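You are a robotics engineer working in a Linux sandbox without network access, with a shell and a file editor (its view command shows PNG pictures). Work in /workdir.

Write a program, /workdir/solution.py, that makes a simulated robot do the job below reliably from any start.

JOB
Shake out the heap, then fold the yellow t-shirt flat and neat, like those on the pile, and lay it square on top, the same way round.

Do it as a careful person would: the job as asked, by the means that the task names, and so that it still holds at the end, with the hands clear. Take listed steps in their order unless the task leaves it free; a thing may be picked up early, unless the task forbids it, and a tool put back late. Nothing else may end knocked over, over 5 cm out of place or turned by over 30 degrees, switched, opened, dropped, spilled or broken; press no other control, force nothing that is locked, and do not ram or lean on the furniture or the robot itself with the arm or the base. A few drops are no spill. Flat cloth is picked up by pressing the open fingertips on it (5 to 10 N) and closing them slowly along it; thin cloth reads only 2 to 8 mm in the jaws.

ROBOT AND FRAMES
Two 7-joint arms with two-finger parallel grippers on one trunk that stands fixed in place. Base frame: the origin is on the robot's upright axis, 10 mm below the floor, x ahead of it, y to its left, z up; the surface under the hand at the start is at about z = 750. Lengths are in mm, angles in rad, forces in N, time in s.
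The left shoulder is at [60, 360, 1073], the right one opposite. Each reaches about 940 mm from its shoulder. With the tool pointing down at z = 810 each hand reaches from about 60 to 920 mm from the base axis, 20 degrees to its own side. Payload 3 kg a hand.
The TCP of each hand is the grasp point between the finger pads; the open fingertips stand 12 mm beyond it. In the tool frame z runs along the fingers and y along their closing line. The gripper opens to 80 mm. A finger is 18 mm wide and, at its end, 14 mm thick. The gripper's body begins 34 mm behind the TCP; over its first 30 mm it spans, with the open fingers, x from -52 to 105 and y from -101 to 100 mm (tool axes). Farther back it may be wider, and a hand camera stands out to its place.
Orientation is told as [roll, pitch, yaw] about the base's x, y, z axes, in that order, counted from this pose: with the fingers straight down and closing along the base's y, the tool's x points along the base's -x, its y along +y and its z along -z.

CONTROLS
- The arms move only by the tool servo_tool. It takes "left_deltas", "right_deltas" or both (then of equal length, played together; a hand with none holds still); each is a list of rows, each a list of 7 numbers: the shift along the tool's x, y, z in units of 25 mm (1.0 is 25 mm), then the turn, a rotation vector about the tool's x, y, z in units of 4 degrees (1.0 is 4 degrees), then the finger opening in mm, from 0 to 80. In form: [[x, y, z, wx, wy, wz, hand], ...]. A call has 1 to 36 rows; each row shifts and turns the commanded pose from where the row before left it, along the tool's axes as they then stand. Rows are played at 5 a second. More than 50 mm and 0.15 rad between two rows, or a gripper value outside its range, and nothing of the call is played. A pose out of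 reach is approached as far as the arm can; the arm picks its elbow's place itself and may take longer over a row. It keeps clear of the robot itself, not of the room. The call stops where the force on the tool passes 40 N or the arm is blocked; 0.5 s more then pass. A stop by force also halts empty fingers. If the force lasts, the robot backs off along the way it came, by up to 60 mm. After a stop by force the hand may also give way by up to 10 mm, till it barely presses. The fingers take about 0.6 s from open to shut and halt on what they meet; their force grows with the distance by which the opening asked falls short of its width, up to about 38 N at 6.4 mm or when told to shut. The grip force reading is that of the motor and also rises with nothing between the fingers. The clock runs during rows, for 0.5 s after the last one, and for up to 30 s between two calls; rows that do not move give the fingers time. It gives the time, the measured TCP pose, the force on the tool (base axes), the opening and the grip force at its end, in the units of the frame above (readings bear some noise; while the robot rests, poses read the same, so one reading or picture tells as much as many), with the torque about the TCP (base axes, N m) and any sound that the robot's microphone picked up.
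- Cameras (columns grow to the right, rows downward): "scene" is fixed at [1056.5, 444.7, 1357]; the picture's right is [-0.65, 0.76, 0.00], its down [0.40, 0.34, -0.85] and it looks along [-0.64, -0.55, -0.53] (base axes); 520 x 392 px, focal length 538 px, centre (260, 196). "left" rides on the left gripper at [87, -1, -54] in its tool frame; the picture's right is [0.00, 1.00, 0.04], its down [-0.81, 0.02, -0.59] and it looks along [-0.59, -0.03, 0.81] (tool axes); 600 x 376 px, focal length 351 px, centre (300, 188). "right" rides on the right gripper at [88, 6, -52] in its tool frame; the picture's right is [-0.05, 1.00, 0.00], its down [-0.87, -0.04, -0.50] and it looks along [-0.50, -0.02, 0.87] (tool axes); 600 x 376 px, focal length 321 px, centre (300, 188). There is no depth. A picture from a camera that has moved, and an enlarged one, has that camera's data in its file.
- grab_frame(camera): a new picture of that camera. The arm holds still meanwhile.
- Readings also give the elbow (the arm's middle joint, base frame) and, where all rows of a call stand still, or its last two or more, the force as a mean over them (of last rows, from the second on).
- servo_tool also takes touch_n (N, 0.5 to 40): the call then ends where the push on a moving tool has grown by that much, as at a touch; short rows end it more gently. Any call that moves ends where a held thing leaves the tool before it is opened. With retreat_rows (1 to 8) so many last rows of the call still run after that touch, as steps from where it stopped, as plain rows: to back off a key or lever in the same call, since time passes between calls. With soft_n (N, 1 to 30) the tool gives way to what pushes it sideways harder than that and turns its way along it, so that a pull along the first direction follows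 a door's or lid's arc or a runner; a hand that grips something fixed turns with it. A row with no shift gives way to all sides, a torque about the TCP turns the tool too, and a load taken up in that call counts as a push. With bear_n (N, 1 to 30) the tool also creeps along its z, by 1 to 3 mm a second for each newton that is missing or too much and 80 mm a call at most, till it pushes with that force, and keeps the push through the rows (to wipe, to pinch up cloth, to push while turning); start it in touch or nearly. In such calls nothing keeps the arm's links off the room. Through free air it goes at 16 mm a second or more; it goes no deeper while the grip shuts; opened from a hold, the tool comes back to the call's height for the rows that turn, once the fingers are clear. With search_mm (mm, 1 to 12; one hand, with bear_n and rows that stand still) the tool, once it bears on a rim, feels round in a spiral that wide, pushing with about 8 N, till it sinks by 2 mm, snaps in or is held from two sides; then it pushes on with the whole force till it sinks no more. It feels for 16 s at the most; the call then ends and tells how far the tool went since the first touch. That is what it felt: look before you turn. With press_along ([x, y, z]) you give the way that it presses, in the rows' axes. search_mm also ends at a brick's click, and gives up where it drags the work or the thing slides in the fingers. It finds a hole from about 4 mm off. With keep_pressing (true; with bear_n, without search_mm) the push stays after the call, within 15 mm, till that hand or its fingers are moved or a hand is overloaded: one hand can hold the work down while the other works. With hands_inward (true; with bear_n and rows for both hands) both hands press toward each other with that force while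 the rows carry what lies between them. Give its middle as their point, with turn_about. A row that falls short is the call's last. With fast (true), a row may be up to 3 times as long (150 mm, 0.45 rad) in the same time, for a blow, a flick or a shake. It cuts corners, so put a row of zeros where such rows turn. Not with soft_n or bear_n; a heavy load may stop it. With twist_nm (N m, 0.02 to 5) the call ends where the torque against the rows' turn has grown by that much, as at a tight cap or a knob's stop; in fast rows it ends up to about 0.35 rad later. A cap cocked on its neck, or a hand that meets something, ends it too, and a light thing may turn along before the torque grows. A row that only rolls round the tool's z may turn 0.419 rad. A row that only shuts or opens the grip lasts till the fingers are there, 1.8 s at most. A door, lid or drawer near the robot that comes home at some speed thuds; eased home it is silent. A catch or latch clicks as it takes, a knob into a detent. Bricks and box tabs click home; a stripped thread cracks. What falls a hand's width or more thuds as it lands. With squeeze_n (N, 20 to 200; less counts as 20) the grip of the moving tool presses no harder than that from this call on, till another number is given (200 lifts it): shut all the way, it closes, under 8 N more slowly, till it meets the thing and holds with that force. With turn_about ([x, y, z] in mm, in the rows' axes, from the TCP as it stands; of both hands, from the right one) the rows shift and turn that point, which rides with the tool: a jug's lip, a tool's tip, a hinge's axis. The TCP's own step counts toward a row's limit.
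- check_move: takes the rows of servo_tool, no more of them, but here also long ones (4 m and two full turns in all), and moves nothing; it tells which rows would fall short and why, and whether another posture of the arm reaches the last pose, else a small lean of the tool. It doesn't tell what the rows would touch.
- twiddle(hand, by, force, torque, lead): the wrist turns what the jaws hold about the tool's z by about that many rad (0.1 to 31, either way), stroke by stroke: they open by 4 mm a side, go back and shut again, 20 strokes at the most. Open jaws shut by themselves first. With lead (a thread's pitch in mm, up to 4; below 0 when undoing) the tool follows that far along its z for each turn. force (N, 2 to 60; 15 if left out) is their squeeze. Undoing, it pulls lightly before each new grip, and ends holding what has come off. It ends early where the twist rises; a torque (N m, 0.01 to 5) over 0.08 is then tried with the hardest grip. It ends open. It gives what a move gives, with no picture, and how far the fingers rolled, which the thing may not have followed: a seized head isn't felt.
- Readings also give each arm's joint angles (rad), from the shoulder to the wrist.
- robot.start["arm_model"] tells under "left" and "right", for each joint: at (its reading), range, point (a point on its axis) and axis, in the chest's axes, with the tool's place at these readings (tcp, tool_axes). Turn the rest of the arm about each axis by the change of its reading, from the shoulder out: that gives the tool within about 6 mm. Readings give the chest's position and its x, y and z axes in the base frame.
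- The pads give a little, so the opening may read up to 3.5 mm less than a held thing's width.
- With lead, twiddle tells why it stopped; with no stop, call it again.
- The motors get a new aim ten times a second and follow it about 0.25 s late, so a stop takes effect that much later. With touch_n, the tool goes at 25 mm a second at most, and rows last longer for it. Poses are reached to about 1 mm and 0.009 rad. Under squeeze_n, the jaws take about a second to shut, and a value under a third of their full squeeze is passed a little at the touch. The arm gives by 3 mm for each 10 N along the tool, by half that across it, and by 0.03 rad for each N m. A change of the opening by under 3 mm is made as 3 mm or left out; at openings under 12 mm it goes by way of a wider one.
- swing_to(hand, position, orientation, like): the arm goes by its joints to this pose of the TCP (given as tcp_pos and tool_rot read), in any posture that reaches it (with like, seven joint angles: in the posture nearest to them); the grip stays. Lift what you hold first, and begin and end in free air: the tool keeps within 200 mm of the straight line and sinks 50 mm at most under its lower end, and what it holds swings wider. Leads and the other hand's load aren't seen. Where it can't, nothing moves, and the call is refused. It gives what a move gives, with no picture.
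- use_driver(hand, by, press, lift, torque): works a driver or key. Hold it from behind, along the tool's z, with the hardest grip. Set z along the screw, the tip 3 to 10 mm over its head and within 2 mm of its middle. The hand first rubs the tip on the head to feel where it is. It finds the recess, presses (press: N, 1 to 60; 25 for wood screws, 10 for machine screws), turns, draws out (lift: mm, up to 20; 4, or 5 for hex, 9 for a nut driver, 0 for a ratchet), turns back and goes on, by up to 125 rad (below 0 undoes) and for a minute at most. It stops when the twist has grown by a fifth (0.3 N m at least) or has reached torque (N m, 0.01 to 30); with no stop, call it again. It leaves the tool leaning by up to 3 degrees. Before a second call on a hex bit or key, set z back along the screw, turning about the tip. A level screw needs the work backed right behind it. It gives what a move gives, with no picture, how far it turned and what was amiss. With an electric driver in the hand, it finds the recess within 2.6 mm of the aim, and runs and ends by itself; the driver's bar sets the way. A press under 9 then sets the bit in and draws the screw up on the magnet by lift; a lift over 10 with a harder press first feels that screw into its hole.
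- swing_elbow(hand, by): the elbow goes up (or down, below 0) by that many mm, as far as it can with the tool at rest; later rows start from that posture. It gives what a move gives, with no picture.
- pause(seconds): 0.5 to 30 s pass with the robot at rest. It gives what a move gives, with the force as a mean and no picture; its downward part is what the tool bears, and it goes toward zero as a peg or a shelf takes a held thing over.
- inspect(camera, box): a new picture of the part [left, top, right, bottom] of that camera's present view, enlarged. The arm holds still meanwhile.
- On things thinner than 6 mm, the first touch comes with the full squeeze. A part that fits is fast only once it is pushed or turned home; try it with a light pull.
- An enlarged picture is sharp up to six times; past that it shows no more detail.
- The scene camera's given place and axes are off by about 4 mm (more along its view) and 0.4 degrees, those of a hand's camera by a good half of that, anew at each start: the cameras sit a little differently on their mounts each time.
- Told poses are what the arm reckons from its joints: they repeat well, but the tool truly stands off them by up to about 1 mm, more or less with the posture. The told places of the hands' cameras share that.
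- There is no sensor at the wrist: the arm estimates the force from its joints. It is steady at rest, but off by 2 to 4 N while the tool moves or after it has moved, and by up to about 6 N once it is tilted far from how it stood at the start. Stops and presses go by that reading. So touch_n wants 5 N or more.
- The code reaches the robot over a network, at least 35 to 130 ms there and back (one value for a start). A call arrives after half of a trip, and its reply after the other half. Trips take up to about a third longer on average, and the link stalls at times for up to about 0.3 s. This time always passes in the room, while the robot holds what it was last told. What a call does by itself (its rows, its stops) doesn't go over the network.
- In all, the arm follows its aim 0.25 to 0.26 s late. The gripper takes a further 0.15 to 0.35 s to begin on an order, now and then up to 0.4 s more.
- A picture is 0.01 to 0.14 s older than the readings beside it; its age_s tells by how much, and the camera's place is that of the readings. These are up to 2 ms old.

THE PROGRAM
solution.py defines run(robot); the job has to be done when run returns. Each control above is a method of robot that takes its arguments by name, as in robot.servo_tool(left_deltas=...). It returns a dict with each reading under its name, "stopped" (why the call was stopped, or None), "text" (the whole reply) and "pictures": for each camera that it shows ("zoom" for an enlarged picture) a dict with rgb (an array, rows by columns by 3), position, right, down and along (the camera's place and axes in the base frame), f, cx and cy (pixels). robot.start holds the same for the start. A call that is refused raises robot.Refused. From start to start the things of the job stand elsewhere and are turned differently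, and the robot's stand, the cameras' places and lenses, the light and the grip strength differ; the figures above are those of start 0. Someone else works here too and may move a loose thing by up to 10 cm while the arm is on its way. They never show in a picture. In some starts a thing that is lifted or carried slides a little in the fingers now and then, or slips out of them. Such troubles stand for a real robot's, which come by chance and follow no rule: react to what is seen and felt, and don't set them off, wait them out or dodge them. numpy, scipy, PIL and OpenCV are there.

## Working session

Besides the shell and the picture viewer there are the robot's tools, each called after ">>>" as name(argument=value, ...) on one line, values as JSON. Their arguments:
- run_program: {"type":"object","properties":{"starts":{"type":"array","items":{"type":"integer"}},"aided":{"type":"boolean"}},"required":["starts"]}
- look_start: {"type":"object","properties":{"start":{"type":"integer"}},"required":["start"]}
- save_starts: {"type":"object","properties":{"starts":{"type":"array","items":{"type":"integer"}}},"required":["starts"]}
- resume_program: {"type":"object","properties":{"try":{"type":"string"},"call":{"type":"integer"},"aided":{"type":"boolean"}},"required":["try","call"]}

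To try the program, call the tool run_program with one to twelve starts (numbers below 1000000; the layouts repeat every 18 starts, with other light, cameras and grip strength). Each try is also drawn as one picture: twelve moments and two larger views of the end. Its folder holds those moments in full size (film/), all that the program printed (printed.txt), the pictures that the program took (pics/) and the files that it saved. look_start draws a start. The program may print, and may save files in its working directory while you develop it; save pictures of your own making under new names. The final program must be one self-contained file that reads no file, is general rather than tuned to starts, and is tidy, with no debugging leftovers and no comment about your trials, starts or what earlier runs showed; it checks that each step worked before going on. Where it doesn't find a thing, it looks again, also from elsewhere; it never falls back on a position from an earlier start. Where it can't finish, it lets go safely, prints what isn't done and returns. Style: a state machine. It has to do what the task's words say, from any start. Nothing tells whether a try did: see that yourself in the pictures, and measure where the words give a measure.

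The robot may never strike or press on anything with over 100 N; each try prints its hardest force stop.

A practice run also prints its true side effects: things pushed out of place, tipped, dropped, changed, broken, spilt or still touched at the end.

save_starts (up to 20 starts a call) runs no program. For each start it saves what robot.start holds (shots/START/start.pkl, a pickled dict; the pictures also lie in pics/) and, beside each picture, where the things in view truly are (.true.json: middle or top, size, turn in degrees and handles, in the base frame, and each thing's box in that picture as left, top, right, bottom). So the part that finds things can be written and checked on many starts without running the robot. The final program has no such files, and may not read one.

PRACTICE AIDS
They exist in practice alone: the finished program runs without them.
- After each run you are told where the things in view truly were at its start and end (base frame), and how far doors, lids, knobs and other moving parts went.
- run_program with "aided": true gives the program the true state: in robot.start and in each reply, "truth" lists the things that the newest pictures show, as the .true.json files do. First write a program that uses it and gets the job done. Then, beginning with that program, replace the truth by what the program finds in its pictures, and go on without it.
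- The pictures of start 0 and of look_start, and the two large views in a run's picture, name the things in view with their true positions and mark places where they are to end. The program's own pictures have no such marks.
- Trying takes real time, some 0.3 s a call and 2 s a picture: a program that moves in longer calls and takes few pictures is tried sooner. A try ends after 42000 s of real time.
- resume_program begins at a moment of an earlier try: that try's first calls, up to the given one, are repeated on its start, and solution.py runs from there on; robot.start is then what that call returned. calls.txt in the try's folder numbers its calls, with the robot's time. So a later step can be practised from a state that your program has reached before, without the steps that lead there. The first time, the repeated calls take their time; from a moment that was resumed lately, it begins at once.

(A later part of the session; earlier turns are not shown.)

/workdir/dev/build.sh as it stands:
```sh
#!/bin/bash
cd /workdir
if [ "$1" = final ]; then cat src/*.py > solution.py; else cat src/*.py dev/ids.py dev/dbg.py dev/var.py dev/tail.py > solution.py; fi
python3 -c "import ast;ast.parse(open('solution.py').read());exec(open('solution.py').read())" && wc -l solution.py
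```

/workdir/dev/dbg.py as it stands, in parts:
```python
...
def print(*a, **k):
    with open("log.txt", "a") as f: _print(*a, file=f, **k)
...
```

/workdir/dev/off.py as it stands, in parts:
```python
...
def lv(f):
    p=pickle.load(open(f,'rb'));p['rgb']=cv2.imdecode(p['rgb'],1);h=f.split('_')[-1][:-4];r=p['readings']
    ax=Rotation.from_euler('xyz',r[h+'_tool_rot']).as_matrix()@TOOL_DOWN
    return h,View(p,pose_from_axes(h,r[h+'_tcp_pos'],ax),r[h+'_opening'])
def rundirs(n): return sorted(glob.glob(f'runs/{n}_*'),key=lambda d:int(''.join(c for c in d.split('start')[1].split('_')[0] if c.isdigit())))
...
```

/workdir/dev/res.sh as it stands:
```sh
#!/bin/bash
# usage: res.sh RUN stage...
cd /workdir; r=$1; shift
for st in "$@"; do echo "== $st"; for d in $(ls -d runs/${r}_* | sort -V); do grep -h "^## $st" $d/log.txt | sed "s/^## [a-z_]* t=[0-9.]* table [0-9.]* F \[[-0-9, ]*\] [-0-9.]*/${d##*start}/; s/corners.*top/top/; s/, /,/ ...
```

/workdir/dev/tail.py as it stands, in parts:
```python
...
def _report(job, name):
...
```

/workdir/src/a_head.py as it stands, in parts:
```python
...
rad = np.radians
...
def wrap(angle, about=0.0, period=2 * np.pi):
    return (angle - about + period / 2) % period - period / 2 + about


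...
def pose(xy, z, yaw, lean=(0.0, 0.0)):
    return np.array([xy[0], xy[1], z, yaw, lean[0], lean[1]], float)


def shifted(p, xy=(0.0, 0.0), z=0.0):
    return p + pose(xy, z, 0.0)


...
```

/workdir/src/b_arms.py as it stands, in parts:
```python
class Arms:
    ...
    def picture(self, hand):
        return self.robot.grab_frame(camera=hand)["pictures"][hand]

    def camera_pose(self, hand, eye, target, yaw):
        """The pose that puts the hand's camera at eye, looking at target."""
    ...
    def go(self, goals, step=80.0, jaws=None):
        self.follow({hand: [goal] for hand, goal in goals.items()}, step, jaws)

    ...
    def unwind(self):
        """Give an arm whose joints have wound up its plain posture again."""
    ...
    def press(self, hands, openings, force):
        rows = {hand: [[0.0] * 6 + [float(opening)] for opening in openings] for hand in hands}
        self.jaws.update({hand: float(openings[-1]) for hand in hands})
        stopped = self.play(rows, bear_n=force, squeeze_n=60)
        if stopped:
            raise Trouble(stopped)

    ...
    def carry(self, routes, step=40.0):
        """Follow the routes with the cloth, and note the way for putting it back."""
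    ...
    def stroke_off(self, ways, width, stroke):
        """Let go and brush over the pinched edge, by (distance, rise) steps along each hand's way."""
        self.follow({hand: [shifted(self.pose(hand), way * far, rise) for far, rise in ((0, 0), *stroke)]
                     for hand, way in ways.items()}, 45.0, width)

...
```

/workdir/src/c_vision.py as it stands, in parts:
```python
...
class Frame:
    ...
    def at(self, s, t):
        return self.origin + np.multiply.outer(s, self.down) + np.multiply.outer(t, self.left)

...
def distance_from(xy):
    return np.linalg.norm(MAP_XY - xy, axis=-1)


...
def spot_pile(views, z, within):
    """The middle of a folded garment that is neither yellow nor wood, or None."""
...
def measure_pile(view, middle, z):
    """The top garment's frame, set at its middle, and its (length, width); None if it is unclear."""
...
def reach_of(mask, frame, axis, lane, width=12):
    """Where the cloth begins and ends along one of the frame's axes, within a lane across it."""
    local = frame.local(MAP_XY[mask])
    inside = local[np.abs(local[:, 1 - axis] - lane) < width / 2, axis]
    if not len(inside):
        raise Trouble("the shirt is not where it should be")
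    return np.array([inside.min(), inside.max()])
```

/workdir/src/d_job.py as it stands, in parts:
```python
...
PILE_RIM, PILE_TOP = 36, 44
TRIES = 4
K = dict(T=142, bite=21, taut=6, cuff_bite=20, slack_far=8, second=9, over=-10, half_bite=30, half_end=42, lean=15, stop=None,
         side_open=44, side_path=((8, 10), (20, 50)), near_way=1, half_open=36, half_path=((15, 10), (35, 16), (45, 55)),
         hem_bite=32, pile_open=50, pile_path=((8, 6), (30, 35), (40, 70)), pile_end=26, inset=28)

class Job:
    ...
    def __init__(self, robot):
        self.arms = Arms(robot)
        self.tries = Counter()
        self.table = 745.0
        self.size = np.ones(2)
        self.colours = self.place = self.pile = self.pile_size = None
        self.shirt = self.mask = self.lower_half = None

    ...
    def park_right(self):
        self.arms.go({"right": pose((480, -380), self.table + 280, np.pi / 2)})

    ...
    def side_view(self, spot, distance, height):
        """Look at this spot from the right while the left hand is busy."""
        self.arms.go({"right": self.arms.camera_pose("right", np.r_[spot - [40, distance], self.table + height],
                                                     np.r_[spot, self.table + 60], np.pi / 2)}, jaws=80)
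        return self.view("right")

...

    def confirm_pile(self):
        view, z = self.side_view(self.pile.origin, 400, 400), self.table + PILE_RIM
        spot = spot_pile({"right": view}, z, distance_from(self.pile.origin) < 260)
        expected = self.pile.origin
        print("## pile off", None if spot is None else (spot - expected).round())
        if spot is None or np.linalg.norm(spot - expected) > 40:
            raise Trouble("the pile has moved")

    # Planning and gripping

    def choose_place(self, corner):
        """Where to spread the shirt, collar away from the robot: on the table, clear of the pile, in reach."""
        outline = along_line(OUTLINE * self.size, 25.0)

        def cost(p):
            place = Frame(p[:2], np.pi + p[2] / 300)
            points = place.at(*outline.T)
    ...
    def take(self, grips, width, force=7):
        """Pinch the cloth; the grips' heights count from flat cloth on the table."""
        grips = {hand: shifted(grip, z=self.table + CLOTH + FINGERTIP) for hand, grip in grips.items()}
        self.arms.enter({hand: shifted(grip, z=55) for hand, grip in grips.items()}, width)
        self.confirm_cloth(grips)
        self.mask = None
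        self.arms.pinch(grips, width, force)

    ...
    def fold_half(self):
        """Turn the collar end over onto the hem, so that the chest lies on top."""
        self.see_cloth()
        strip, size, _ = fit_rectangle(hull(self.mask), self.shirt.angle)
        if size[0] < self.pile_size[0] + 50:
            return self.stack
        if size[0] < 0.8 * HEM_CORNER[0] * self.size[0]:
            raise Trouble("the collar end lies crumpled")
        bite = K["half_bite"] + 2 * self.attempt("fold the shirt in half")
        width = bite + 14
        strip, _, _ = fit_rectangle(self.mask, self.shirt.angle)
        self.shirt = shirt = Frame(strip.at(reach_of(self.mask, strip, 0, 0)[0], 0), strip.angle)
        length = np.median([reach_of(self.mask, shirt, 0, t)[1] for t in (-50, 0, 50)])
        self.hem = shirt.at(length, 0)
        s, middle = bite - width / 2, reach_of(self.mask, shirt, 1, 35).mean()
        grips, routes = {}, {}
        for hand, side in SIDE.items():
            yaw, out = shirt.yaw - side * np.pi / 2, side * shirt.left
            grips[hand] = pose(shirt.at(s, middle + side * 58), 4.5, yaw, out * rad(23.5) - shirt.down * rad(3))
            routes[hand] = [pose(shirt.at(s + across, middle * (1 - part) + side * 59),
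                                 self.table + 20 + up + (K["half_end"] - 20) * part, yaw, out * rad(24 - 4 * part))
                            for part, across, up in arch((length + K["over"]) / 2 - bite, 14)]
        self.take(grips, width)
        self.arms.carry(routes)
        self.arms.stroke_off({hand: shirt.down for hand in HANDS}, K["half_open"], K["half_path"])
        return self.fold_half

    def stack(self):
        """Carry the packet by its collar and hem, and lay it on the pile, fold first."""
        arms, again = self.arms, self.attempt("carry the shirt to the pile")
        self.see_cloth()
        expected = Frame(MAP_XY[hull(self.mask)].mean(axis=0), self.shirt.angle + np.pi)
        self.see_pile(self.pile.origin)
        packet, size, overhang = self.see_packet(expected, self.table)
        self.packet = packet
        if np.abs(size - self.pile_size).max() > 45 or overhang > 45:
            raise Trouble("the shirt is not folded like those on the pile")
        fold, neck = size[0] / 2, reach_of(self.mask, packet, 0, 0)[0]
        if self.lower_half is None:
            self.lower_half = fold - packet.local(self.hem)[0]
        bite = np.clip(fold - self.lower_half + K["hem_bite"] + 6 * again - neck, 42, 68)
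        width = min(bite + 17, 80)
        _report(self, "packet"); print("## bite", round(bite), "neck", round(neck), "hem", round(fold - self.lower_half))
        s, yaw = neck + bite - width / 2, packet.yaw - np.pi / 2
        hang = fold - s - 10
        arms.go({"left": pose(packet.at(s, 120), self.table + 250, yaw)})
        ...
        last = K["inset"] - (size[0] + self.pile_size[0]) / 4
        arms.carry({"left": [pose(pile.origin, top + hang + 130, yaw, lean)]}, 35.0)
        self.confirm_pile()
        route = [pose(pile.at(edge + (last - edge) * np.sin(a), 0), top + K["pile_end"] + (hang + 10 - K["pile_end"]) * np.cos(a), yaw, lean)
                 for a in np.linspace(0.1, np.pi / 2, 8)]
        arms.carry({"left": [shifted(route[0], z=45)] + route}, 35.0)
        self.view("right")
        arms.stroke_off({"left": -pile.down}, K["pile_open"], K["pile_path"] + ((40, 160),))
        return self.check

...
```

>>> run_program(starts=[3,4,101,137,8,1,5,119,2,6,7,15], aided=true)

```text
start 3: the program ran to its end; ended at 159 s after 102 calls; force stops 0; side effects: none; picture: runs/015_start3/film.png
truly, at the start (base frame, mm): yellow t-shirt middle [556.0, 27.0, 734.0], its own corners (two of the hem, then the upper outer ends) [[769.0, -51.0, 734.0], [692.0, 207.0, 736.0], [413.0, 203.0, 735.0], [531.0, -198.0, 735.0]], the middle of its top edge [402.0, -19.0, 733.0], 100% lying open; linen board middle [503.0, 395.0, 736.0], turned 119.0 degrees
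truly, at the end (base frame, mm): yellow t-shirt middle [518.0, 409.0, 795.0], its own corners (two of the hem, then the upper outer ends) [[523.0, 399.0, 783.0], [506.0, 406.0, 783.0], [508.0, 363.0, 802.0], [496.0, 406.0, 793.0]], the middle of its top edge [449.0, 386.0, 780.0], 26% lying open; folded blue t-shirt middle [505.0, 402.0, 768.0]; folded green t-shirt middle [504.0, 394.0, 749.0]; linen board middle [503.0, 395.0, 736.0], turned 119.0 degrees
wall 1604

start 4: the program ran to its end; ended at 146 s after 96 calls; force stops 0; side effects: none; picture: runs/015_start4/film.png
truly, at the start (base frame, mm): yellow t-shirt middle [632.0, 6.0, 739.0], its own corners (two of the hem, then the upper outer ends) [[850.0, -57.0, 739.0], [756.0, 196.0, 741.0], [477.0, 172.0, 740.0], [622.0, -220.0, 740.0]], the middle of its top edge [481.0, -49.0, 738.0], 100% lying open; folded blue t-shirt middle [488.0, 354.0, 773.0]; folded green t-shirt middle [485.0, 346.0, 754.0]; linen board middle [485.0, 347.0, 741.0], turned 108.0 degrees
truly, at the end (base frame, mm): yellow t-shirt middle [495.0, 359.0, 799.0], its own corners (two of the hem, then the upper outer ends) [[422.0, 312.0, 804.0], [416.0, 364.0, 807.0], [473.0, 325.0, 801.0], [513.0, 348.0, 791.0]], the middle of its top edge [425.0, 335.0, 815.0], 26% lying open; folded blue t-shirt middle [488.0, 354.0, 773.0]; folded green t-shirt middle [485.0, 346.0, 754.0]; linen board middle [485.0, 347.0, 741.0], turned 108.0 degrees
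wall 1515

start 101: the program ran to its end; ended at 146 s after 95 calls; force stops 0; side effects: none; picture: runs/015_start101/film.png
truly, at the start (base frame, mm): yellow t-shirt middle [512.0, -13.0, 745.0], its own corners (two of the hem, then the upper outer ends) [[683.0, -161.0, 745.0], [704.0, 107.0, 748.0], [441.0, 202.0, 746.0], [408.0, -214.0, 746.0]], the middle of its top edge [352.0, 0.0, 745.0], 100% lying open; folded blue t-shirt middle [501.0, 416.0, 780.0]; folded green t-shirt middle [494.0, 411.0, 761.0]; linen board middle [495.0, 412.0, 747.0], turned 80.0 degrees
truly, at the end (base frame, mm): yellow t-shirt middle [501.0, 414.0, 804.0], its own corners (two of the hem, then the upper outer ends) [[440.0, 422.0, 817.0], [447.0, 447.0, 808.0], [473.0, 427.0, 793.0], [491.0, 385.0, 800.0]], the middle of its top edge [440.0, 428.0, 808.0], 25% lying open; folded blue t-shirt middle [501.0, 416.0, 779.0]; folded green t-shirt middle [494.0, 411.0, 760.0]; linen board middle [495.0, 412.0, 747.0], turned 80.0 degrees
wall 1545

start 137: the program ran to its end; ended at 161 s after 102 calls; force stops 0; side effects: none; picture: runs/015_start137/film.png
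truly, at the start (base frame, mm): yellow t-shirt middle [512.0, -13.0, 745.0], its own corners (two of the hem, then the upper outer ends) [[683.0, -162.0, 745.0], [704.0, 107.0, 748.0], [441.0, 202.0, 746.0], [408.0, -215.0, 746.0]], the middle of its top edge [352.0, 0.0, 745.0], 100% lying open; folded blue t-shirt middle [501.0, 416.0, 780.0]; folded green t-shirt middle [494.0, 411.0, 761.0]; linen board middle [495.0, 412.0, 747.0], turned 80.0 degrees
truly, at the end (base frame, mm): yellow t-shirt middle [499.0, 410.0, 806.0], its own corners (two of the hem, then the upper outer ends) [[442.0, 425.0, 808.0], [491.0, 464.0, 790.0], [483.0, 398.0, 810.0], [478.0, 444.0, 803.0]], the middle of its top edge [433.0, 428.0, 799.0], 27% lying open; folded blue t-shirt middle [501.0, 416.0, 779.0]; folded green t-shirt middle [494.0, 411.0, 760.0]; linen board middle [495.0, 412.0, 747.0], turned 80.0 degrees
wall 1635

start 8: the program ran to its end; ended at 146 s after 96 calls; force stops 0; side effects: none; picture: runs/015_start8/film.png
truly, at the start (base frame, mm): yellow t-shirt middle [662.0, 51.0, 750.0], its own corners (two of the hem, then the upper outer ends) [[864.0, -52.0, 749.0], [820.0, 213.0, 752.0], [543.0, 241.0, 755.0], [611.0, -170.0, 751.0]], the middle of its top edge [504.0, 24.0, 749.0], 100% lying open; folded blue t-shirt middle [582.0, 400.0, 784.0]; folded green t-shirt middle [583.0, 391.0, 765.0]; linen board middle [582.0, 392.0, 751.0], turned 134.0 degrees
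truly, at the end (base frame, mm): yellow t-shirt middle [580.0, 396.0, 809.0], its own corners (two of the hem, then the upper outer ends) [[553.0, 313.0, 811.0], [522.0, 369.0, 816.0], [595.0, 350.0, 815.0], [549.0, 395.0, 809.0]], the middle of its top edge [524.0, 355.0, 811.0], 25% lying open; folded blue t-shirt middle [582.0, 400.0, 783.0]; folded green t-shirt middle [583.0, 391.0, 764.0]; linen board middle [582.0, 392.0, 751.0], turned 134.0 degrees
wall 1621

start 1: the program ran to its end; ended at 280 s after 166 calls; force stops 0; side effects: none; picture: runs/015_start1/film.png
truly, at the start (base frame, mm): yellow t-shirt middle [677.0, 28.0, 736.0], its own corners (two of the hem, then the upper outer ends) [[817.0, -150.0, 736.0], [888.0, 110.0, 738.0], [647.0, 253.0, 737.0], [537.0, -151.0, 737.0]], the middle of its top edge [522.0, 70.0, 735.0], 100% lying open; folded blue t-shirt middle [748.0, 481.0, 770.0]; folded green t-shirt middle [740.0, 477.0, 751.0]; linen board middle [741.0, 478.0, 738.0], turned 64.0 degrees
truly, at the end (base frame, mm): yellow t-shirt middle [765.0, 206.0, 760.0], its own corners (two of the hem, then the upper outer ends) [[686.0, 174.0, 735.0], [851.0, 285.0, 751.0], [774.0, 272.0, 735.0], [745.0, 246.0, 749.0]], the middle of its top edge [813.0, 257.0, 769.0], 21% lying open; folded blue t-shirt middle [748.0, 481.0, 770.0]; folded green t-shirt middle [740.0, 477.0, 751.0]; linen board middle [741.0, 478.0, 738.0], turned 64.0 degrees
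TROUBLE stack the right hand fell short by 34 mm
TROUBLE stack the right hand fell short by 35 mm
TROUBLE stack the right hand fell short by 37 mm
TROUBLE stack the right hand fell short by 34 mm
wall 2482

start 5: the program ran to its end; ended at 176 s after 108 calls; force stops 0; side effects: none; picture: runs/015_start5/film.png
truly, at the start (base frame, mm): yellow t-shirt middle [619.0, 15.0, 749.0], its own corners (two of the hem, then the upper outer ends) [[783.0, -142.0, 749.0], [817.0, 125.0, 751.0], [559.0, 234.0, 750.0], [506.0, -181.0, 750.0]], the middle of its top edge [460.0, 36.0, 749.0], 100% lying open; folded blue t-shirt middle [664.0, 372.0, 784.0]; folded green t-shirt middle [656.0, 371.0, 764.0]; linen board middle [656.0, 372.0, 751.0], turned 48.0 degrees
truly, at the end (base frame, mm): yellow t-shirt middle [669.0, 366.0, 809.0], its own corners (two of the hem, then the upper outer ends) [[585.0, 393.0, 809.0], [643.0, 442.0, 814.0], [645.0, 366.0, 807.0], [677.0, 342.0, 797.0]], the middle of its top edge [619.0, 422.0, 814.0], 27% lying open; folded blue t-shirt middle [664.0, 372.0, 783.0]; folded green t-shirt middle [656.0, 371.0, 764.0]; linen board middle [656.0, 372.0, 751.0], turned 48.0 degrees
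TROUBLE fold_right the left hand does not hold the cloth
wall 1606

start 119: the program ran to its end; ended at 152 s after 97 calls; force stops 0; side effects: none; picture: runs/015_start119/film.png
truly, at the start (base frame, mm): yellow t-shirt middle [512.0, -13.0, 745.0], its own corners (two of the hem, then the upper outer ends) [[683.0, -162.0, 745.0], [704.0, 107.0, 748.0], [441.0, 202.0, 746.0], [408.0, -215.0, 746.0]], the middle of its top edge [352.0, 0.0, 745.0], 100% lying open; folded blue t-shirt middle [501.0, 416.0, 780.0]; folded green t-shirt middle [494.0, 411.0, 761.0]; linen board middle [495.0, 412.0, 747.0], turned 80.0 degrees
truly, at the end (base frame, mm): yellow t-shirt middle [497.0, 415.0, 804.0], its own corners (two of the hem, then the upper outer ends) [[410.0, 412.0, 811.0], [414.0, 466.0, 822.0], [465.0, 380.0, 805.0], [515.0, 408.0, 793.0]], the middle of its top edge [441.0, 423.0, 810.0], 26% lying open; folded blue t-shirt middle [501.0, 416.0, 779.0]; folded green t-shirt middle [494.0, 411.0, 760.0]; linen board middle [495.0, 412.0, 747.0], turned 80.0 degrees
wall 1631

start 2: the program ran to its end; ended at 141 s after 95 calls; force stops 0; side effects: none; picture: runs/015_start2/film.png
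truly, at the start (base frame, mm): yellow t-shirt middle [678.0, 6.0, 750.0], its own corners (two of the hem, then the upper outer ends) [[892.0, -68.0, 750.0], [811.0, 189.0, 752.0], [531.0, 179.0, 751.0], [657.0, -219.0, 751.0]], the middle of its top edge [524.0, -42.0, 749.0], 100% lying open; folded blue t-shirt middle [619.0, 399.0, 784.0]; folded green t-shirt middle [619.0, 390.0, 765.0]; linen board middle [619.0, 391.0, 752.0], turned 132.0 degrees
truly, at the end (base frame, mm): yellow t-shirt middle [628.0, 404.0, 811.0], its own corners (two of the hem, then the upper outer ends) [[576.0, 341.0, 818.0], [551.0, 391.0, 801.0], [623.0, 367.0, 821.0], [640.0, 408.0, 816.0]], the middle of its top edge [560.0, 355.0, 810.0], 28% lying open; folded blue t-shirt middle [619.0, 399.0, 784.0]; folded green t-shirt middle [619.0, 390.0, 765.0]; linen board middle [619.0, 391.0, 752.0], turned 132.0 degrees
wall 1482

start 6: the program ran to its end; ended at 160 s after 96 calls; force stops 0; side effects: none; picture: runs/015_start6/film.png
truly, at the start (base frame, mm): yellow t-shirt middle [688.0, 3.0, 752.0], its own corners (two of the hem, then the upper outer ends) [[861.0, -142.0, 752.0], [877.0, 126.0, 755.0], [612.0, 217.0, 753.0], [588.0, -201.0, 753.0]], the middle of its top edge [527.0, 12.0, 752.0], 100% lying open; folded blue t-shirt middle [646.0, 403.0, 787.0]; folded green t-shirt middle [638.0, 400.0, 767.0]; linen board middle [639.0, 401.0, 754.0], turned 58.0 degrees
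truly, at the end (base frame, mm): yellow t-shirt middle [645.0, 400.0, 811.0], its own corners (two of the hem, then the upper outer ends) [[580.0, 427.0, 815.0], [632.0, 490.0, 801.0], [590.0, 394.0, 815.0], [631.0, 448.0, 808.0]], the middle of its top edge [577.0, 445.0, 805.0], 29% lying open; linen board middle [639.0, 401.0, 754.0], turned 58.0 degrees
wall 1731

start 7: the program ran to its end; ended at 230 s after 145 calls; force stops 0; side effects: none; picture: runs/015_start7/film.png
truly, at the start (base frame, mm): yellow t-shirt middle [651.0, 13.0, 746.0], its own corners (two of the hem, then the upper outer ends) [[833.0, -122.0, 745.0], [833.0, 147.0, 748.0], [563.0, 222.0, 746.0], [563.0, -196.0, 746.0]], the middle of its top edge [490.0, 13.0, 745.0], 100% lying open; folded blue t-shirt middle [673.0, 436.0, 780.0]; folded green t-shirt middle [665.0, 436.0, 761.0]; linen board middle [666.0, 436.0, 747.0], turned 44.0 degrees
truly, at the end (base frame, mm): yellow t-shirt middle [648.0, 213.0, 772.0], its own corners (two of the hem, then the upper outer ends) [[633.0, 136.0, 745.0], [647.0, 248.0, 744.0], [596.0, 295.0, 753.0], [597.0, 221.0, 764.0]], the middle of its top edge [617.0, 282.0, 766.0], 21% lying open; folded blue t-shirt middle [673.0, 436.0, 780.0]; folded green t-shirt middle [665.0, 436.0, 761.0]; linen board middle [666.0, 436.0, 747.0], turned 44.0 degrees
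TROUBLE stack the hem was not gripped along with the collar
TROUBLE stack the pile has moved
TROUBLE stack the pile has moved
TROUBLE stack the shirt is not folded like those on the pile
wall 2095

start 15: the program ran to its end; ended at 170 s after 107 calls; force stops 0; side effects: none; picture: runs/015_start15/film.png
truly, at the start (base frame, mm): yellow t-shirt middle [531.0, 8.0, 741.0], its own corners (two of the hem, then the upper outer ends) [[691.0, -152.0, 741.0], [731.0, 114.0, 743.0], [475.0, 227.0, 742.0], [414.0, -186.0, 742.0]], the middle of its top edge [372.0, 31.0, 740.0], 100% lying open; folded blue t-shirt middle [630.0, 333.0, 775.0]; folded green t-shirt middle [624.0, 326.0, 756.0]; linen board middle [625.0, 327.0, 743.0], turned 87.0 degrees
truly, at the end (base frame, mm): yellow t-shirt middle [626.0, 333.0, 801.0], its own corners (two of the hem, then the upper outer ends) [[554.0, 328.0, 816.0], [543.0, 374.0, 817.0], [609.0, 296.0, 801.0], [623.0, 326.0, 788.0]], the middle of its top edge [554.0, 336.0, 817.0], 27% lying open; folded blue t-shirt middle [630.0, 333.0, 775.0]; folded green t-shirt middle [624.0, 326.0, 756.0]; linen board middle [625.0, 327.0, 743.0], turned 87.0 degrees
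TROUBLE fold_half stopped in row 3 (right hand): the held thing left the tool; the commanded pose is now the measured 
wall 1810
```

```bash
cd /workdir && dev/res.sh 015 packet check; for d in $(ls -d runs/015_* | sort -V); do echo -n "${d##*start}: "; grep -hE "^## (bite|hem|pile|stray)" $d/log.txt | sed 's/## //' | tr '\n' ';' | cut -c1-200; echo -n "   conf "; grep -h "^## confirm" $d/log.txt | python3 -c "
import sys;nan=0
print([max(b for a,b in eval(l[11:])) for l in sys.stdin])"; done; grep -H NOTE runs/015_*/log.txt | grep -v -E "every row|feel_down" | sed 's/|.*NOTE/ /' | cut -c1-200 | grep -v "stops so far: . *$" | head; S="3 4 101 137 8 5 119 2 6 15" W=2000 python3 dev/tops.py 015 240 stack:left:1 'check!:right' check:left
```

```text
== packet
1 rect 0,0 0.0 size 156,163 over 3 | neck -76,-1,18 own -72,-16,15 -73,31,16 -20,-32,18 -24,26,9 top 43
1 rect 0,0 0.0 size 169,160 over 22 | neck -31,15,36 own -96,-26,27 -56,21,5 8,-24,22 -3,24,12 top 66
1 rect 0,0 0.0 size 158,174 over 14 | neck 7,86,2 own 77,-86,4 34,25,40 52,33,1 41,26,1 top 60
1 rect 0,0 0.0 size 145,165 over 24 | neck -82,46,5 own 24,-72,1 31,67,1 -18,18,1 -23,-8,1 top 74
2 rect 0,0 0.0 size 168,168 over 6 | neck -74,5,24 own -61,-19,17 -54,39,13 -12,-26,13 27,-13,4 top 55
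3 rect 0,0 0.0 size 166,160 over 4 | neck -73,13,6 own -56,-29,9 -59,24,9 -15,-31,12 -18,10,5 top 44
4 rect 0,0 0.0 size 153,155 over 2 | neck -65,-2,6 own -67,-30,11 -54,29,11 -8,-25,16 30,-29,8 top 42
5 rect 0,0 0.0 size 162,165 over 5 | neck -76,9,19 own -68,-32,11 -64,35,14 -14,-22,12 35,-25,5 top 46
6 rect 0,0 0.0 size 159,158 over 7 | neck -77,-1,31 own -65,-13,14 -59,40,10 -32,-32,15 -34,32,11 top 48
7 rect 0,0 0.0 size 171,167 over 6 | neck -74,-27,0 own -57,-24,10 -47,40,10 -4,-15,15 -30,15,8 top 41
7 rect 0,0 0.0 size 162,170 over 10 | neck -68,-22,-19 own -60,-21,5 -49,43,7 -5,-12,15 -31,19,6 top 43
7 rect 0,0 0.0 size 173,143 over 16 | neck -19,68,2 own 25,18,2 85,26,2 46,43,6 -79,18,1 top 81
8 rect 0,0 0.0 size 153,146 over 3 | neck -59,11,42 own -70,-28,8 -62,20,14 -11,-39,12 -26,20,16 top 48
15 rect 0,0 0.0 size 166,171 over 4 | neck -72,-3,18 own -71,-19,16 -65,39,11 -13,-37,17 20,-14,4 top 40
101 rect 0,0 0.0 size 157,150 over 2 | neck -76,1,20 own -71,-14,14 -61,17,12 -26,6,10 7,-31,8 top 48
119 rect 0,0 0.0 size 158,161 over 5 | neck -56,0,24 own -73,-18,17 -64,40,17 -17,-41,15 37,-8,4 top 44
137 rect 0,0 0.0 size 169,155 over 2 | neck -74,-1,7 own -52,-3,13 -53,33,9 -1,-15,20 -22,27,9 top 35
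== check
2 rect -1,-1 -7.1 size 175,169 over 6 | neck -70,7,62 own -68,-14,70 -53,40,53 -16,-26,73 24,-8,68 top 92
3 rect 2,0 -2.6 size 176,142 over 11 | neck -55,15,48 own 15,-11,51 4,4,51 -16,-35,70 -5,9,61 top 86
4 rect -6,5 -1.9 size 150,148 over 11 | neck -63,0,78 own -73,-21,67 -63,30,70 -21,-25,64 24,-15,54 top 104
5 rect -3,0 -4.3 size 176,159 over 5 | neck -68,9,67 own -74,-35,62 -63,40,67 -11,-15,60 29,-12,50 top 85
6 rect -4,-2 -6.5 size 174,158 over 6 | neck -80,1,56 own -68,-13,66 -57,68,52 -42,-36,66 -35,32,59 top 86
8 rect -7,2 -1.1 size 168,139 over 2 | neck -72,10,64 own -81,-40,64 -63,21,68 -25,-43,68 -26,21,62 top 88
15 rect -16,-2 -2.8 size 168,170 over 3 | neck -75,0,78 own -75,-8,77 -88,37,78 -19,-37,62 -6,-7,49 top 87
101 rect -4,1 -5.0 size 162,146 over 4 | neck -63,3,64 own -62,-3,74 -59,23,64 -30,8,50 -5,-31,56 top 80
119 rect -15,-6 5.8 size 165,157 over 6 | neck -59,-3,67 own -87,-19,68 -92,35,79 -28,-41,62 17,-5,50 top 99
137 rect -9,-7 -3.4 size 183,161 over 3 | neck -69,3,56 own -60,2,65 -18,48,47 -15,-18,67 -28,26,60 top 85
1: stray 1.6;bite 42 neck -77 hem -102;hem lying 0.0;bite 42 neck -95 hem -96;hem lying 0.0;bite 42 neck -77 hem -101;hem lying 0.0;bite 42 neck -86 hem -107;hem lying 0.0;
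   conf [0.0, 0.0, 0.0, 0.01, 0.01, 0.01, 0.06, 0.0]
2: stray 2.4;bite 42 neck -81 hem -86;hem lying 0.0;pile off [-1. -7.];
   conf [0.0, 0.0, 0.0, 0.13, 0.05]
3: stray 31.1;stray 3.0;bite 42 neck -72 hem -85;hem lying 0.0;pile off [  5. -10.];
   conf [0.0, 0.0, 0.0, 0.0, 0.0]
4: stray 3.3;bite 42 neck -76 hem -96;hem lying 0.0;pile off [ 6. -4.];
   conf [0.02, 0.08, 0.01, 0.48, 0.07]
5: stray 2.3;bite 42 neck -78 hem -96;hem lying 0.0;pile off [ 5. -3.];
   conf [0.0, 0.0, 0.0, 0.0, 0.06, 0.0]
6: stray 1.7;bite 42 neck -83 hem -93;hem lying 0.0;pile off [ 5. -4.];
   conf [0.0, 0.0, 0.0, 0.02, 0.01]
7: stray 1.8;bite 42 neck -84 hem -80;hem lying 1093.5;bite 42 neck -79 hem -85;hem lying 717.75;pile off None;bite 66 neck -101 hem -80;hem lying 0.0;pile off None;
   conf [0.0, 0.0, 0.01, 0.02, 0.01, 0.02, 0.0]
8: stray 3.8;bite 42 neck -75 hem -98;hem lying 0.0;pile off [-4.  5.];
   conf [0.0, 0.0, 0.0, 0.01, 0.02]
15: stray 2.0;bite 42 neck -79 hem -95;hem lying 0.0;pile off [ 4. -3.];
   conf [0.0, 0.0, 0.0, 0.0, 0.0, 0.01]
101: stray 3.8;bite 42 neck -79 hem -97;hem lying 0.0;pile off [5. 4.];
   conf [0.0, 0.04, 0.0, 0.3, 0.01]
119: stray 1.9;bite 42 neck -80 hem -99;hem lying 0.0;pile off [4. 3.];
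   conf [0.0, 0.0, 0.0, 0.18, 0.05]
137: stray 31.8;stray 3.1;bite 42 neck -73 hem -86;hem lying 0.0;pile off [5. 5.];
   conf [0.0, 0.0, 0.0, 0.01, 0.02]
runs/015_start1/log.txt:[87] stack/confirm_pile/side_view  t=148.2 r57   right hand out of reach, approached as far as the arm can: row 8 (row 8: the arm is stretched; short by 34.0 mm and 0.017 rad)
runs/015_start1/log.txt:[88] put_back  t=151.7 r60   left hand out of reach, approached as far as the arm can: row 9 (row 9: the arm would meet the other arm; short by 6.0 mm and 0.0 rad)
runs/015_start1/log.txt:[89] put_back/stroke_off  t=153.9 r30   right hand out of reach, approached as far as the arm can: row 2 (row 2: the arm is stretched; short by 21.0 mm and 0.0 rad)
runs/015_start1/log.txt:[90] put_back/stroke_off  t=155.6 r1   right hand out of reach, approached as far as the arm can: row 2 (row 2: the arm is stretched; short by 27.0 mm and 0.0 rad)
runs/015_start1/log.txt:[112] stack/confirm_pile/side_view  t=191.6 r76   right hand out of reach, approached as far as the arm can: row 8 (row 8: the arm is stretched; short by 36.0 mm and 0.017 rad)
runs/015_start1/log.txt:[113] put_back  t=194.1 r30   left hand out of reach, approached as far as the arm can: row 9 (row 9: the arm would meet the other arm; short by 25.0 mm and 0.035 rad)
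runs/015_start1/log.txt:[114] put_back/stroke_off  t=196.3 r13   right hand out of reach, approached as far as the arm can: row 2 (row 2: the arm is stretched; short by 21.0 mm and 0.0 rad)
runs/015_start1/log.txt:[115] put_back/stroke_off  t=197.9 r1   right hand out of reach, approached as far as the arm can: row 2 (row 2: the arm is stretched; short by 21.0 mm and 0.0 rad)
runs/015_start1/log.txt:[137] stack/confirm_pile/side_view  t=229.5 r31   right hand out of reach, approached as far as the arm can: row 8 (row 8: the arm is stretched; short by 38.0 mm and 0.017 rad)
runs/015_start1/log.txt:[138] put_back  t=233.6 r42   left hand out of reach, approached as far as the arm can: row 8 (row 8: the arm would meet the other arm; short by 10.0 mm and 0.017 rad)
```

View /workdir/pics/sheet.png

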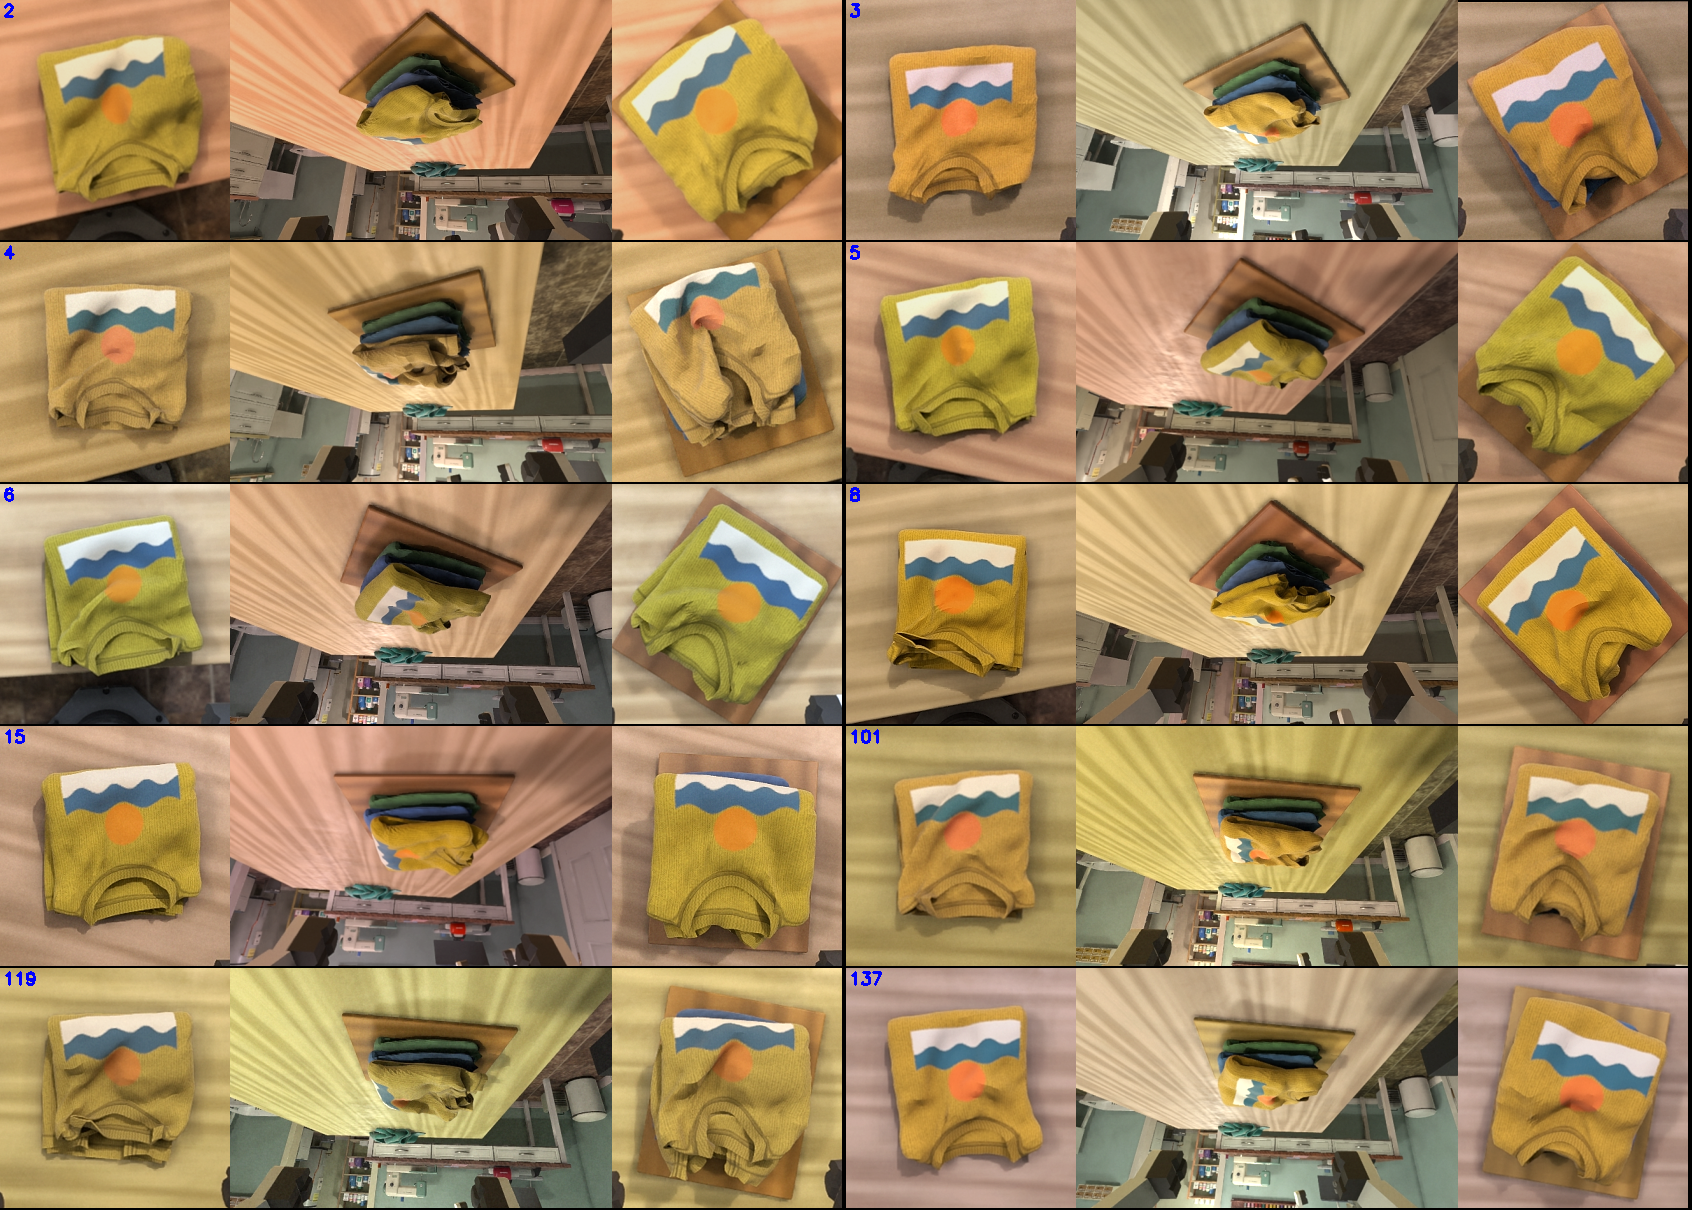

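```bash
cd /workdir && cat > dev/t3.py <<'E'
from off import *
import re
ims=[]
for d in rundirs(sys.argv[1]):
    L=open(d+'/log.txt').read()
    m=re.search(r'## stack.*table ([\d.]+) F \[(-?\d+), (-?\d+)\] (-?[\d.]+)',L)
    if not m: continue
    zt=float(m[1]);o=np.array([float(m[2]),float(m[3])])
    for n in re.findall(r'\[(\d+)\] stack/(?:peek|[a-z_]*pile/side_view)/view',L)[:1]:
        h,v=lv(f'{d}/p{int(n):03d}_right.pkl');z=zt+36
        spot=spot_pile({h:v},z,distance_from(o)<260)
        f=measure_pile(v,o if spot is None else spot,z)
        print(d,None if spot is None else (spot-o).round(), f and ((f[0].origin-o).round(),round(np.degrees(wrap(f[0].angle-rad(float(m[4])))),1),f[1].round()))
        if d.endswith(('t7','t5')): ims.append(v.picture['rgb'][:,:,::-1])
    if d.endswith('t7'):
        for n in re.findall(r'\[(\d+)\] stack/confirm_hem_lifted/side_view/view',L)[:2]: ims.append(lv(f'{d}/p{int(n):03d}_right.pkl')[1].picture['rgb'][:,:,::-1])
if ims: cv2.imwrite('pics/a.png',cv2.resize(np.hstack(ims)[::-1],None,fx=.75,fy=.75))
E
python3 dev/t3.py 015; W=2000 python3 dev/tops.py 015 280 fold_right:left; dev/res.sh 015 fold_right | sed 's/edges.*|//' | awk '{print $1,$NF}' | tr '\n' ';'; grep -h -B7 -A3 "TROUBLE fold" runs/015_*/log.txt | grep -E "press|carry|TROUBLE|put_back" | sed 's/ q[-0-9.,]*//g' | cut -c1-150
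```

```text
runs/015_start2 [-1. -7.] (array([-1., -2.]), np.float64(3.0), array([173., 159.]))
runs/015_start3 [  6. -10.] (array([-1.,  4.]), np.float64(5.8), array([179., 160.]))
runs/015_start4 [ 6. -4.] (array([ 4., -1.]), np.float64(2.8), array([174., 163.]))
runs/015_start5 [ 5. -3.] (array([4., 1.]), np.float64(4.1), array([176., 163.]))
runs/015_start6 [ 5. -4.] (array([6., 4.]), np.float64(3.4), array([175., 164.]))
runs/015_start7 None (array([-1., 16.]), np.float64(41.5), array([183., 368.]))
runs/015_start8 [-4.  6.] (array([-4.,  6.]), np.float64(2.4), array([175., 160.]))
runs/015_start15 [ 4. -3.] (array([2., 3.]), np.float64(2.9), array([171., 162.]))
runs/015_start101 [5. 4.] (array([3., 6.]), np.float64(3.6), array([172., 163.]))
runs/015_start119 [4. 3.] (array([2., 4.]), np.float64(3.1), array([173., 166.]))
runs/015_start137 [4. 6.] (array([2., 7.]), np.float64(3.4), array([171., 162.]))
== fold_right;1 32;2 29;3 33;4 36;5 28;6 33;7 39;8 28;15 29;101 38;119 45;137 34;[62] fold_half/take/pinch/press  t=95.3 r131 | l [744, 43, 756] Fz8 o2.7 g23 | r [747, -68, 756] Fz7 o8.6 g4 
[63] fold_half/carry  t=96.7 r45 | l [717, 47, 822] Fz1 o2.7 g23 | r [719, -71, 822] Fz0 o1.6 g23 NOTE stopped in row 3 (right hand): the held thing l
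!! TROUBLE fold_half stopped in row 3 (right hand): the held thing left the tool; the commanded pose is now the measured one
[64] put_back  t=98.2 r98 | l [743, 46, 768] Fz3 o2.7 g22 | r [746, -70, 767] Fz-1 o1.6 g24 
[65] put_back/stroke_off  t=100.9 r54 | l [743, 56, 838] Fz1 o49.9 g0 | r [747, -80, 837] Fz-0 o50.3 g0 
[51] fold_right/fold_side/take/pinch/press  t=80.2 r30 | l [459, -152, 764] Fz8 o0.0 g31 | r [686, -209, 762] Fz8 o1.9 g43 
!! TROUBLE fold_right the left hand does not hold the cloth
[52] put_back  t=80.9 r14 | l [458, -150, 770] Fz1 o0.0 g30 | r [686, -210, 769] Fz-0 o1.9 g43 
[53] put_back/stroke_off  t=83.1 r20 | l [457, -140, 841] Fz0 o50.4 g0 | r [686, -220, 839] Fz2 o50.5 g0 
```

View /workdir/pics/a.png

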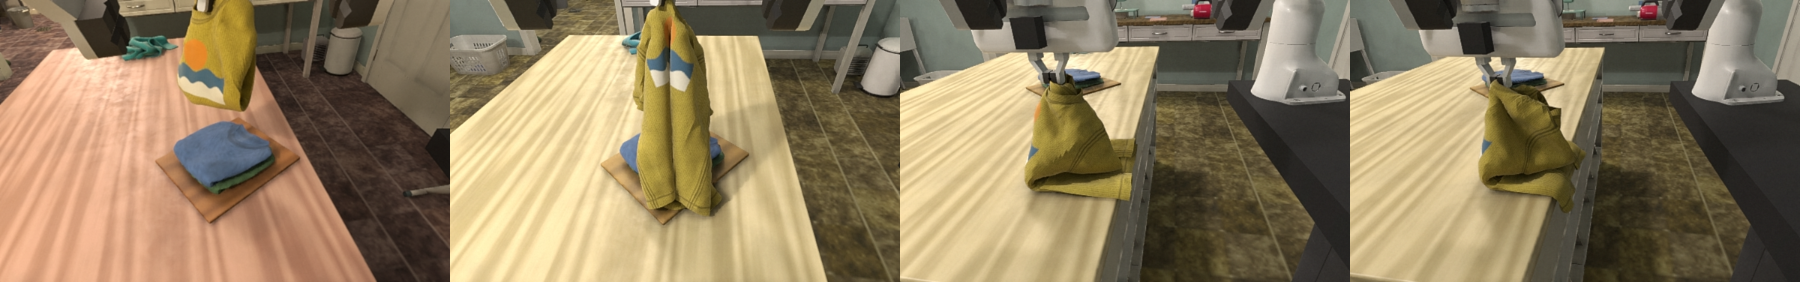

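View /workdir/pics/sheet.png

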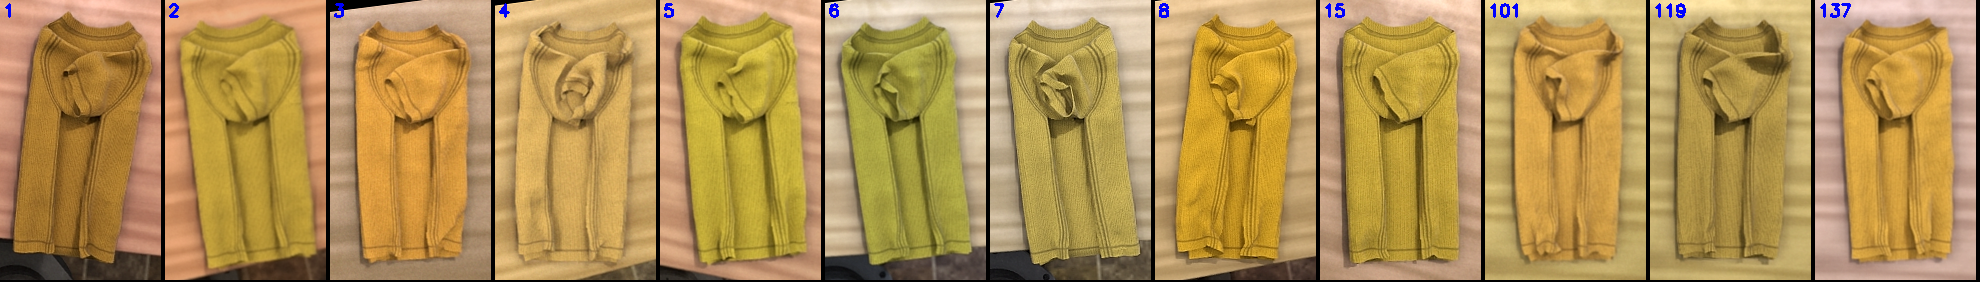

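```bash
cd /workdir && python3 - <<'E'
p='src/d_job.py';s=open(p).read()
s=s.replace('''        self.arms.go({"right": self.arms.camera_pose("right", np.r_[spot - [40, distance], self.table + height],
                                                     np.r_[spot, self.table + 60], np.pi / 2)}, jaws=80)
        return self.view("right")''','''        eye = np.array([min(spot[0] - 40, 590), spot[1] - distance, self.table + height])
        try:
            self.arms.go({"right": self.arms.camera_pose("right", eye, np.r_[spot, self.table + 60], np.pi / 2)},
                         jaws=80)
            return self.view("right")
        finally:
            self.park_right()''')
a=s.index("    def confirm_pile(");b=s.index("    # Planning")
s=s[:a]+'''    def track_pile(self):
        """Look at the pile under the hanging shirt, and follow it if it has been moved."""
        z = self.table + PILE_RIM
        for distance, height in ((400, 400), (460, 340)):
            view = self.side_view(self.pile.origin, distance, height)
            spot = spot_pile({"right": view}, z, distance_from(self.pile.origin) < 260)
            found = None if spot is None else measure_pile(view, spot, z)
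            if found and np.abs(found[1] - self.pile_size).max() < 25:
                print("## pile off", (found[0].origin - self.pile.origin).round())
                if np.linalg.norm(found[0].origin - self.pile.origin) > 15 or found[0].down @ self.pile.down < 0.98:
                    self.pile = found[0]
                    print("## pile ADOPTED")
                return
        print("## pile UNSEEN")

'''+s[b:]
a=s.index("        fold, neck = size[0] / 2");b=s.index("        return self.check")
s=s[:a]+'''        fold, neck, mode = size[0] / 2, reach_of(self.mask, packet, 0, 0)[0], K["mode"]
        by, bite = (-1 if mode == "collar" else 1), K["carry_bite"] + 4 * again
        width, tilt, end = min(bite + 17, 80), 5, (size[0] + self.pile_size[0]) / 4
        if mode == "collar":
            s, last, hang = neck + bite - width / 2, 0.55 * bite - end, fold - neck - bite + 18
        elif mode == "fold":
            s, last, hang = fold - bite + width / 2, end - 0.55 * bite, size[0] - bite + 18
        else:
            width, tilt = bite, 0
            s = last = fold - 70
            hang = s - width / 2 + fold + 18
        _report(self, "packet")
        yaw = packet.yaw - np.pi / 2
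        arms.go({"left": pose(packet.at(s, 120), self.table + 250, yaw)})
        arms.unwind()
        self.take({"left": pose(packet.at(s, 0), 6 + 6 * (tilt == 0), yaw, by * packet.down * rad(tilt))}, width, 9)
        arms.carry({"left": [pose(packet.at(s - by * hang * (1 - np.cos(a)) * 0.8, 0), self.table + 20 + hang * np.sin(a), yaw)
                             for a in np.linspace(0.3, 1.35, 5)]}, 30.0)
        arms.carry({"left": [shifted(arms.pose("left"), z=90)]}, 30.0)
        top = self.table + PILE_TOP
        arms.carry({"left": [pose(self.pile.origin, top + hang + 130, wrap(self.pile.angle) - np.pi / 2)]}, 35.0)
        self.track_pile()
        pile = self.pile
        yaw, lean = wrap(pile.angle) - np.pi / 2, by * pile.down * rad(K["lean"] * (tilt > 0))
        first = last - by * (hang + 20)
        route = [pose(pile.at(first + (last - first) * np.sin(a), 0), top + K["pile_end"] + (hang + 10 - K["pile_end"]) * np.cos(a), yaw, lean)
                 for a in np.linspace(0.1, np.pi / 2, 8)]
        arms.carry({"left": [shifted(route[0], z=45)] + route}, 35.0)
        if mode == "centre":
            if K["spread"]:
                arms.go({"left": shifted(route[-1], z=-6)})
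                arms.press(["left"], [0, 0, 0, 0, width / 3, 2 * width / 3, width], K["spread"])
            arms.stroke_off({"left": by * pile.down}, min(width + 10, 80), ((0, 1), (0, 50), (0, 160)))
        else:
            arms.stroke_off({"left": by * pile.down}, K["pile_open"], K["pile_path"] + ((40, 160),))
'''+s[b:]
s=s.replace('''np.abs(size - self.pile_size).max() > 45''','''np.abs(size - self.pile_size).max() > 45''').replace("        self.hem = shirt.at(length, 0)\n","").replace("self.shirt = self.mask = self.lower_half = None","self.shirt = self.mask = None")
s=s.replace("middle * (1 - part) + side * 59)","middle * (1 - part) + side * 57.5)")
s=s.replace("slack_far=8, second=9, over=-10","slack_far=12, second=9, over=-4").replace("side_open=44, side_path=((8, 10), (20, 50)), near_way=1","side_open=26, side_path=((14, 5), (28, 12), (36, 50)), near_way=0.45").replace("hem_bite=32,",'mode="collar", carry_bite=55, spread=0,')
open(p,'w').write(s)
E
cat > dev/var.py <<'E'
F=dict(mode="fold",carry_bite=48,lean=5,over=2);C=dict(mode="centre",carry_bite=66,over=2)
VARIANTS={"all":dict(),
3:dict(C), 4:dict(), 101:dict(F), 137:dict(C,spread=4), 8:dict(), 1:dict(F,lean=0), 5:dict(), 119:dict(F),
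2:dict(C,spread=4), 6:dict(C,carry_bite=54), 7:dict(F), 15:dict()}
E
dev/build.sh && python3 dev/mock2.py 0 | tail -3 | cut -c1-150;  python3 dev/mock2.py 2 | tail -2 | cut -c1-150
```

```text
1005 solution.py
## stack t=103.8 table 750.0 F [626, 383] 283.3 
## check t=109.4 table 750.0 F [626, 383] 283.3 rect [0, 0] 0.3 size [170, 156] over 0 
wall 2
TROUBLE find the pile cannot be made out
wall 3
```

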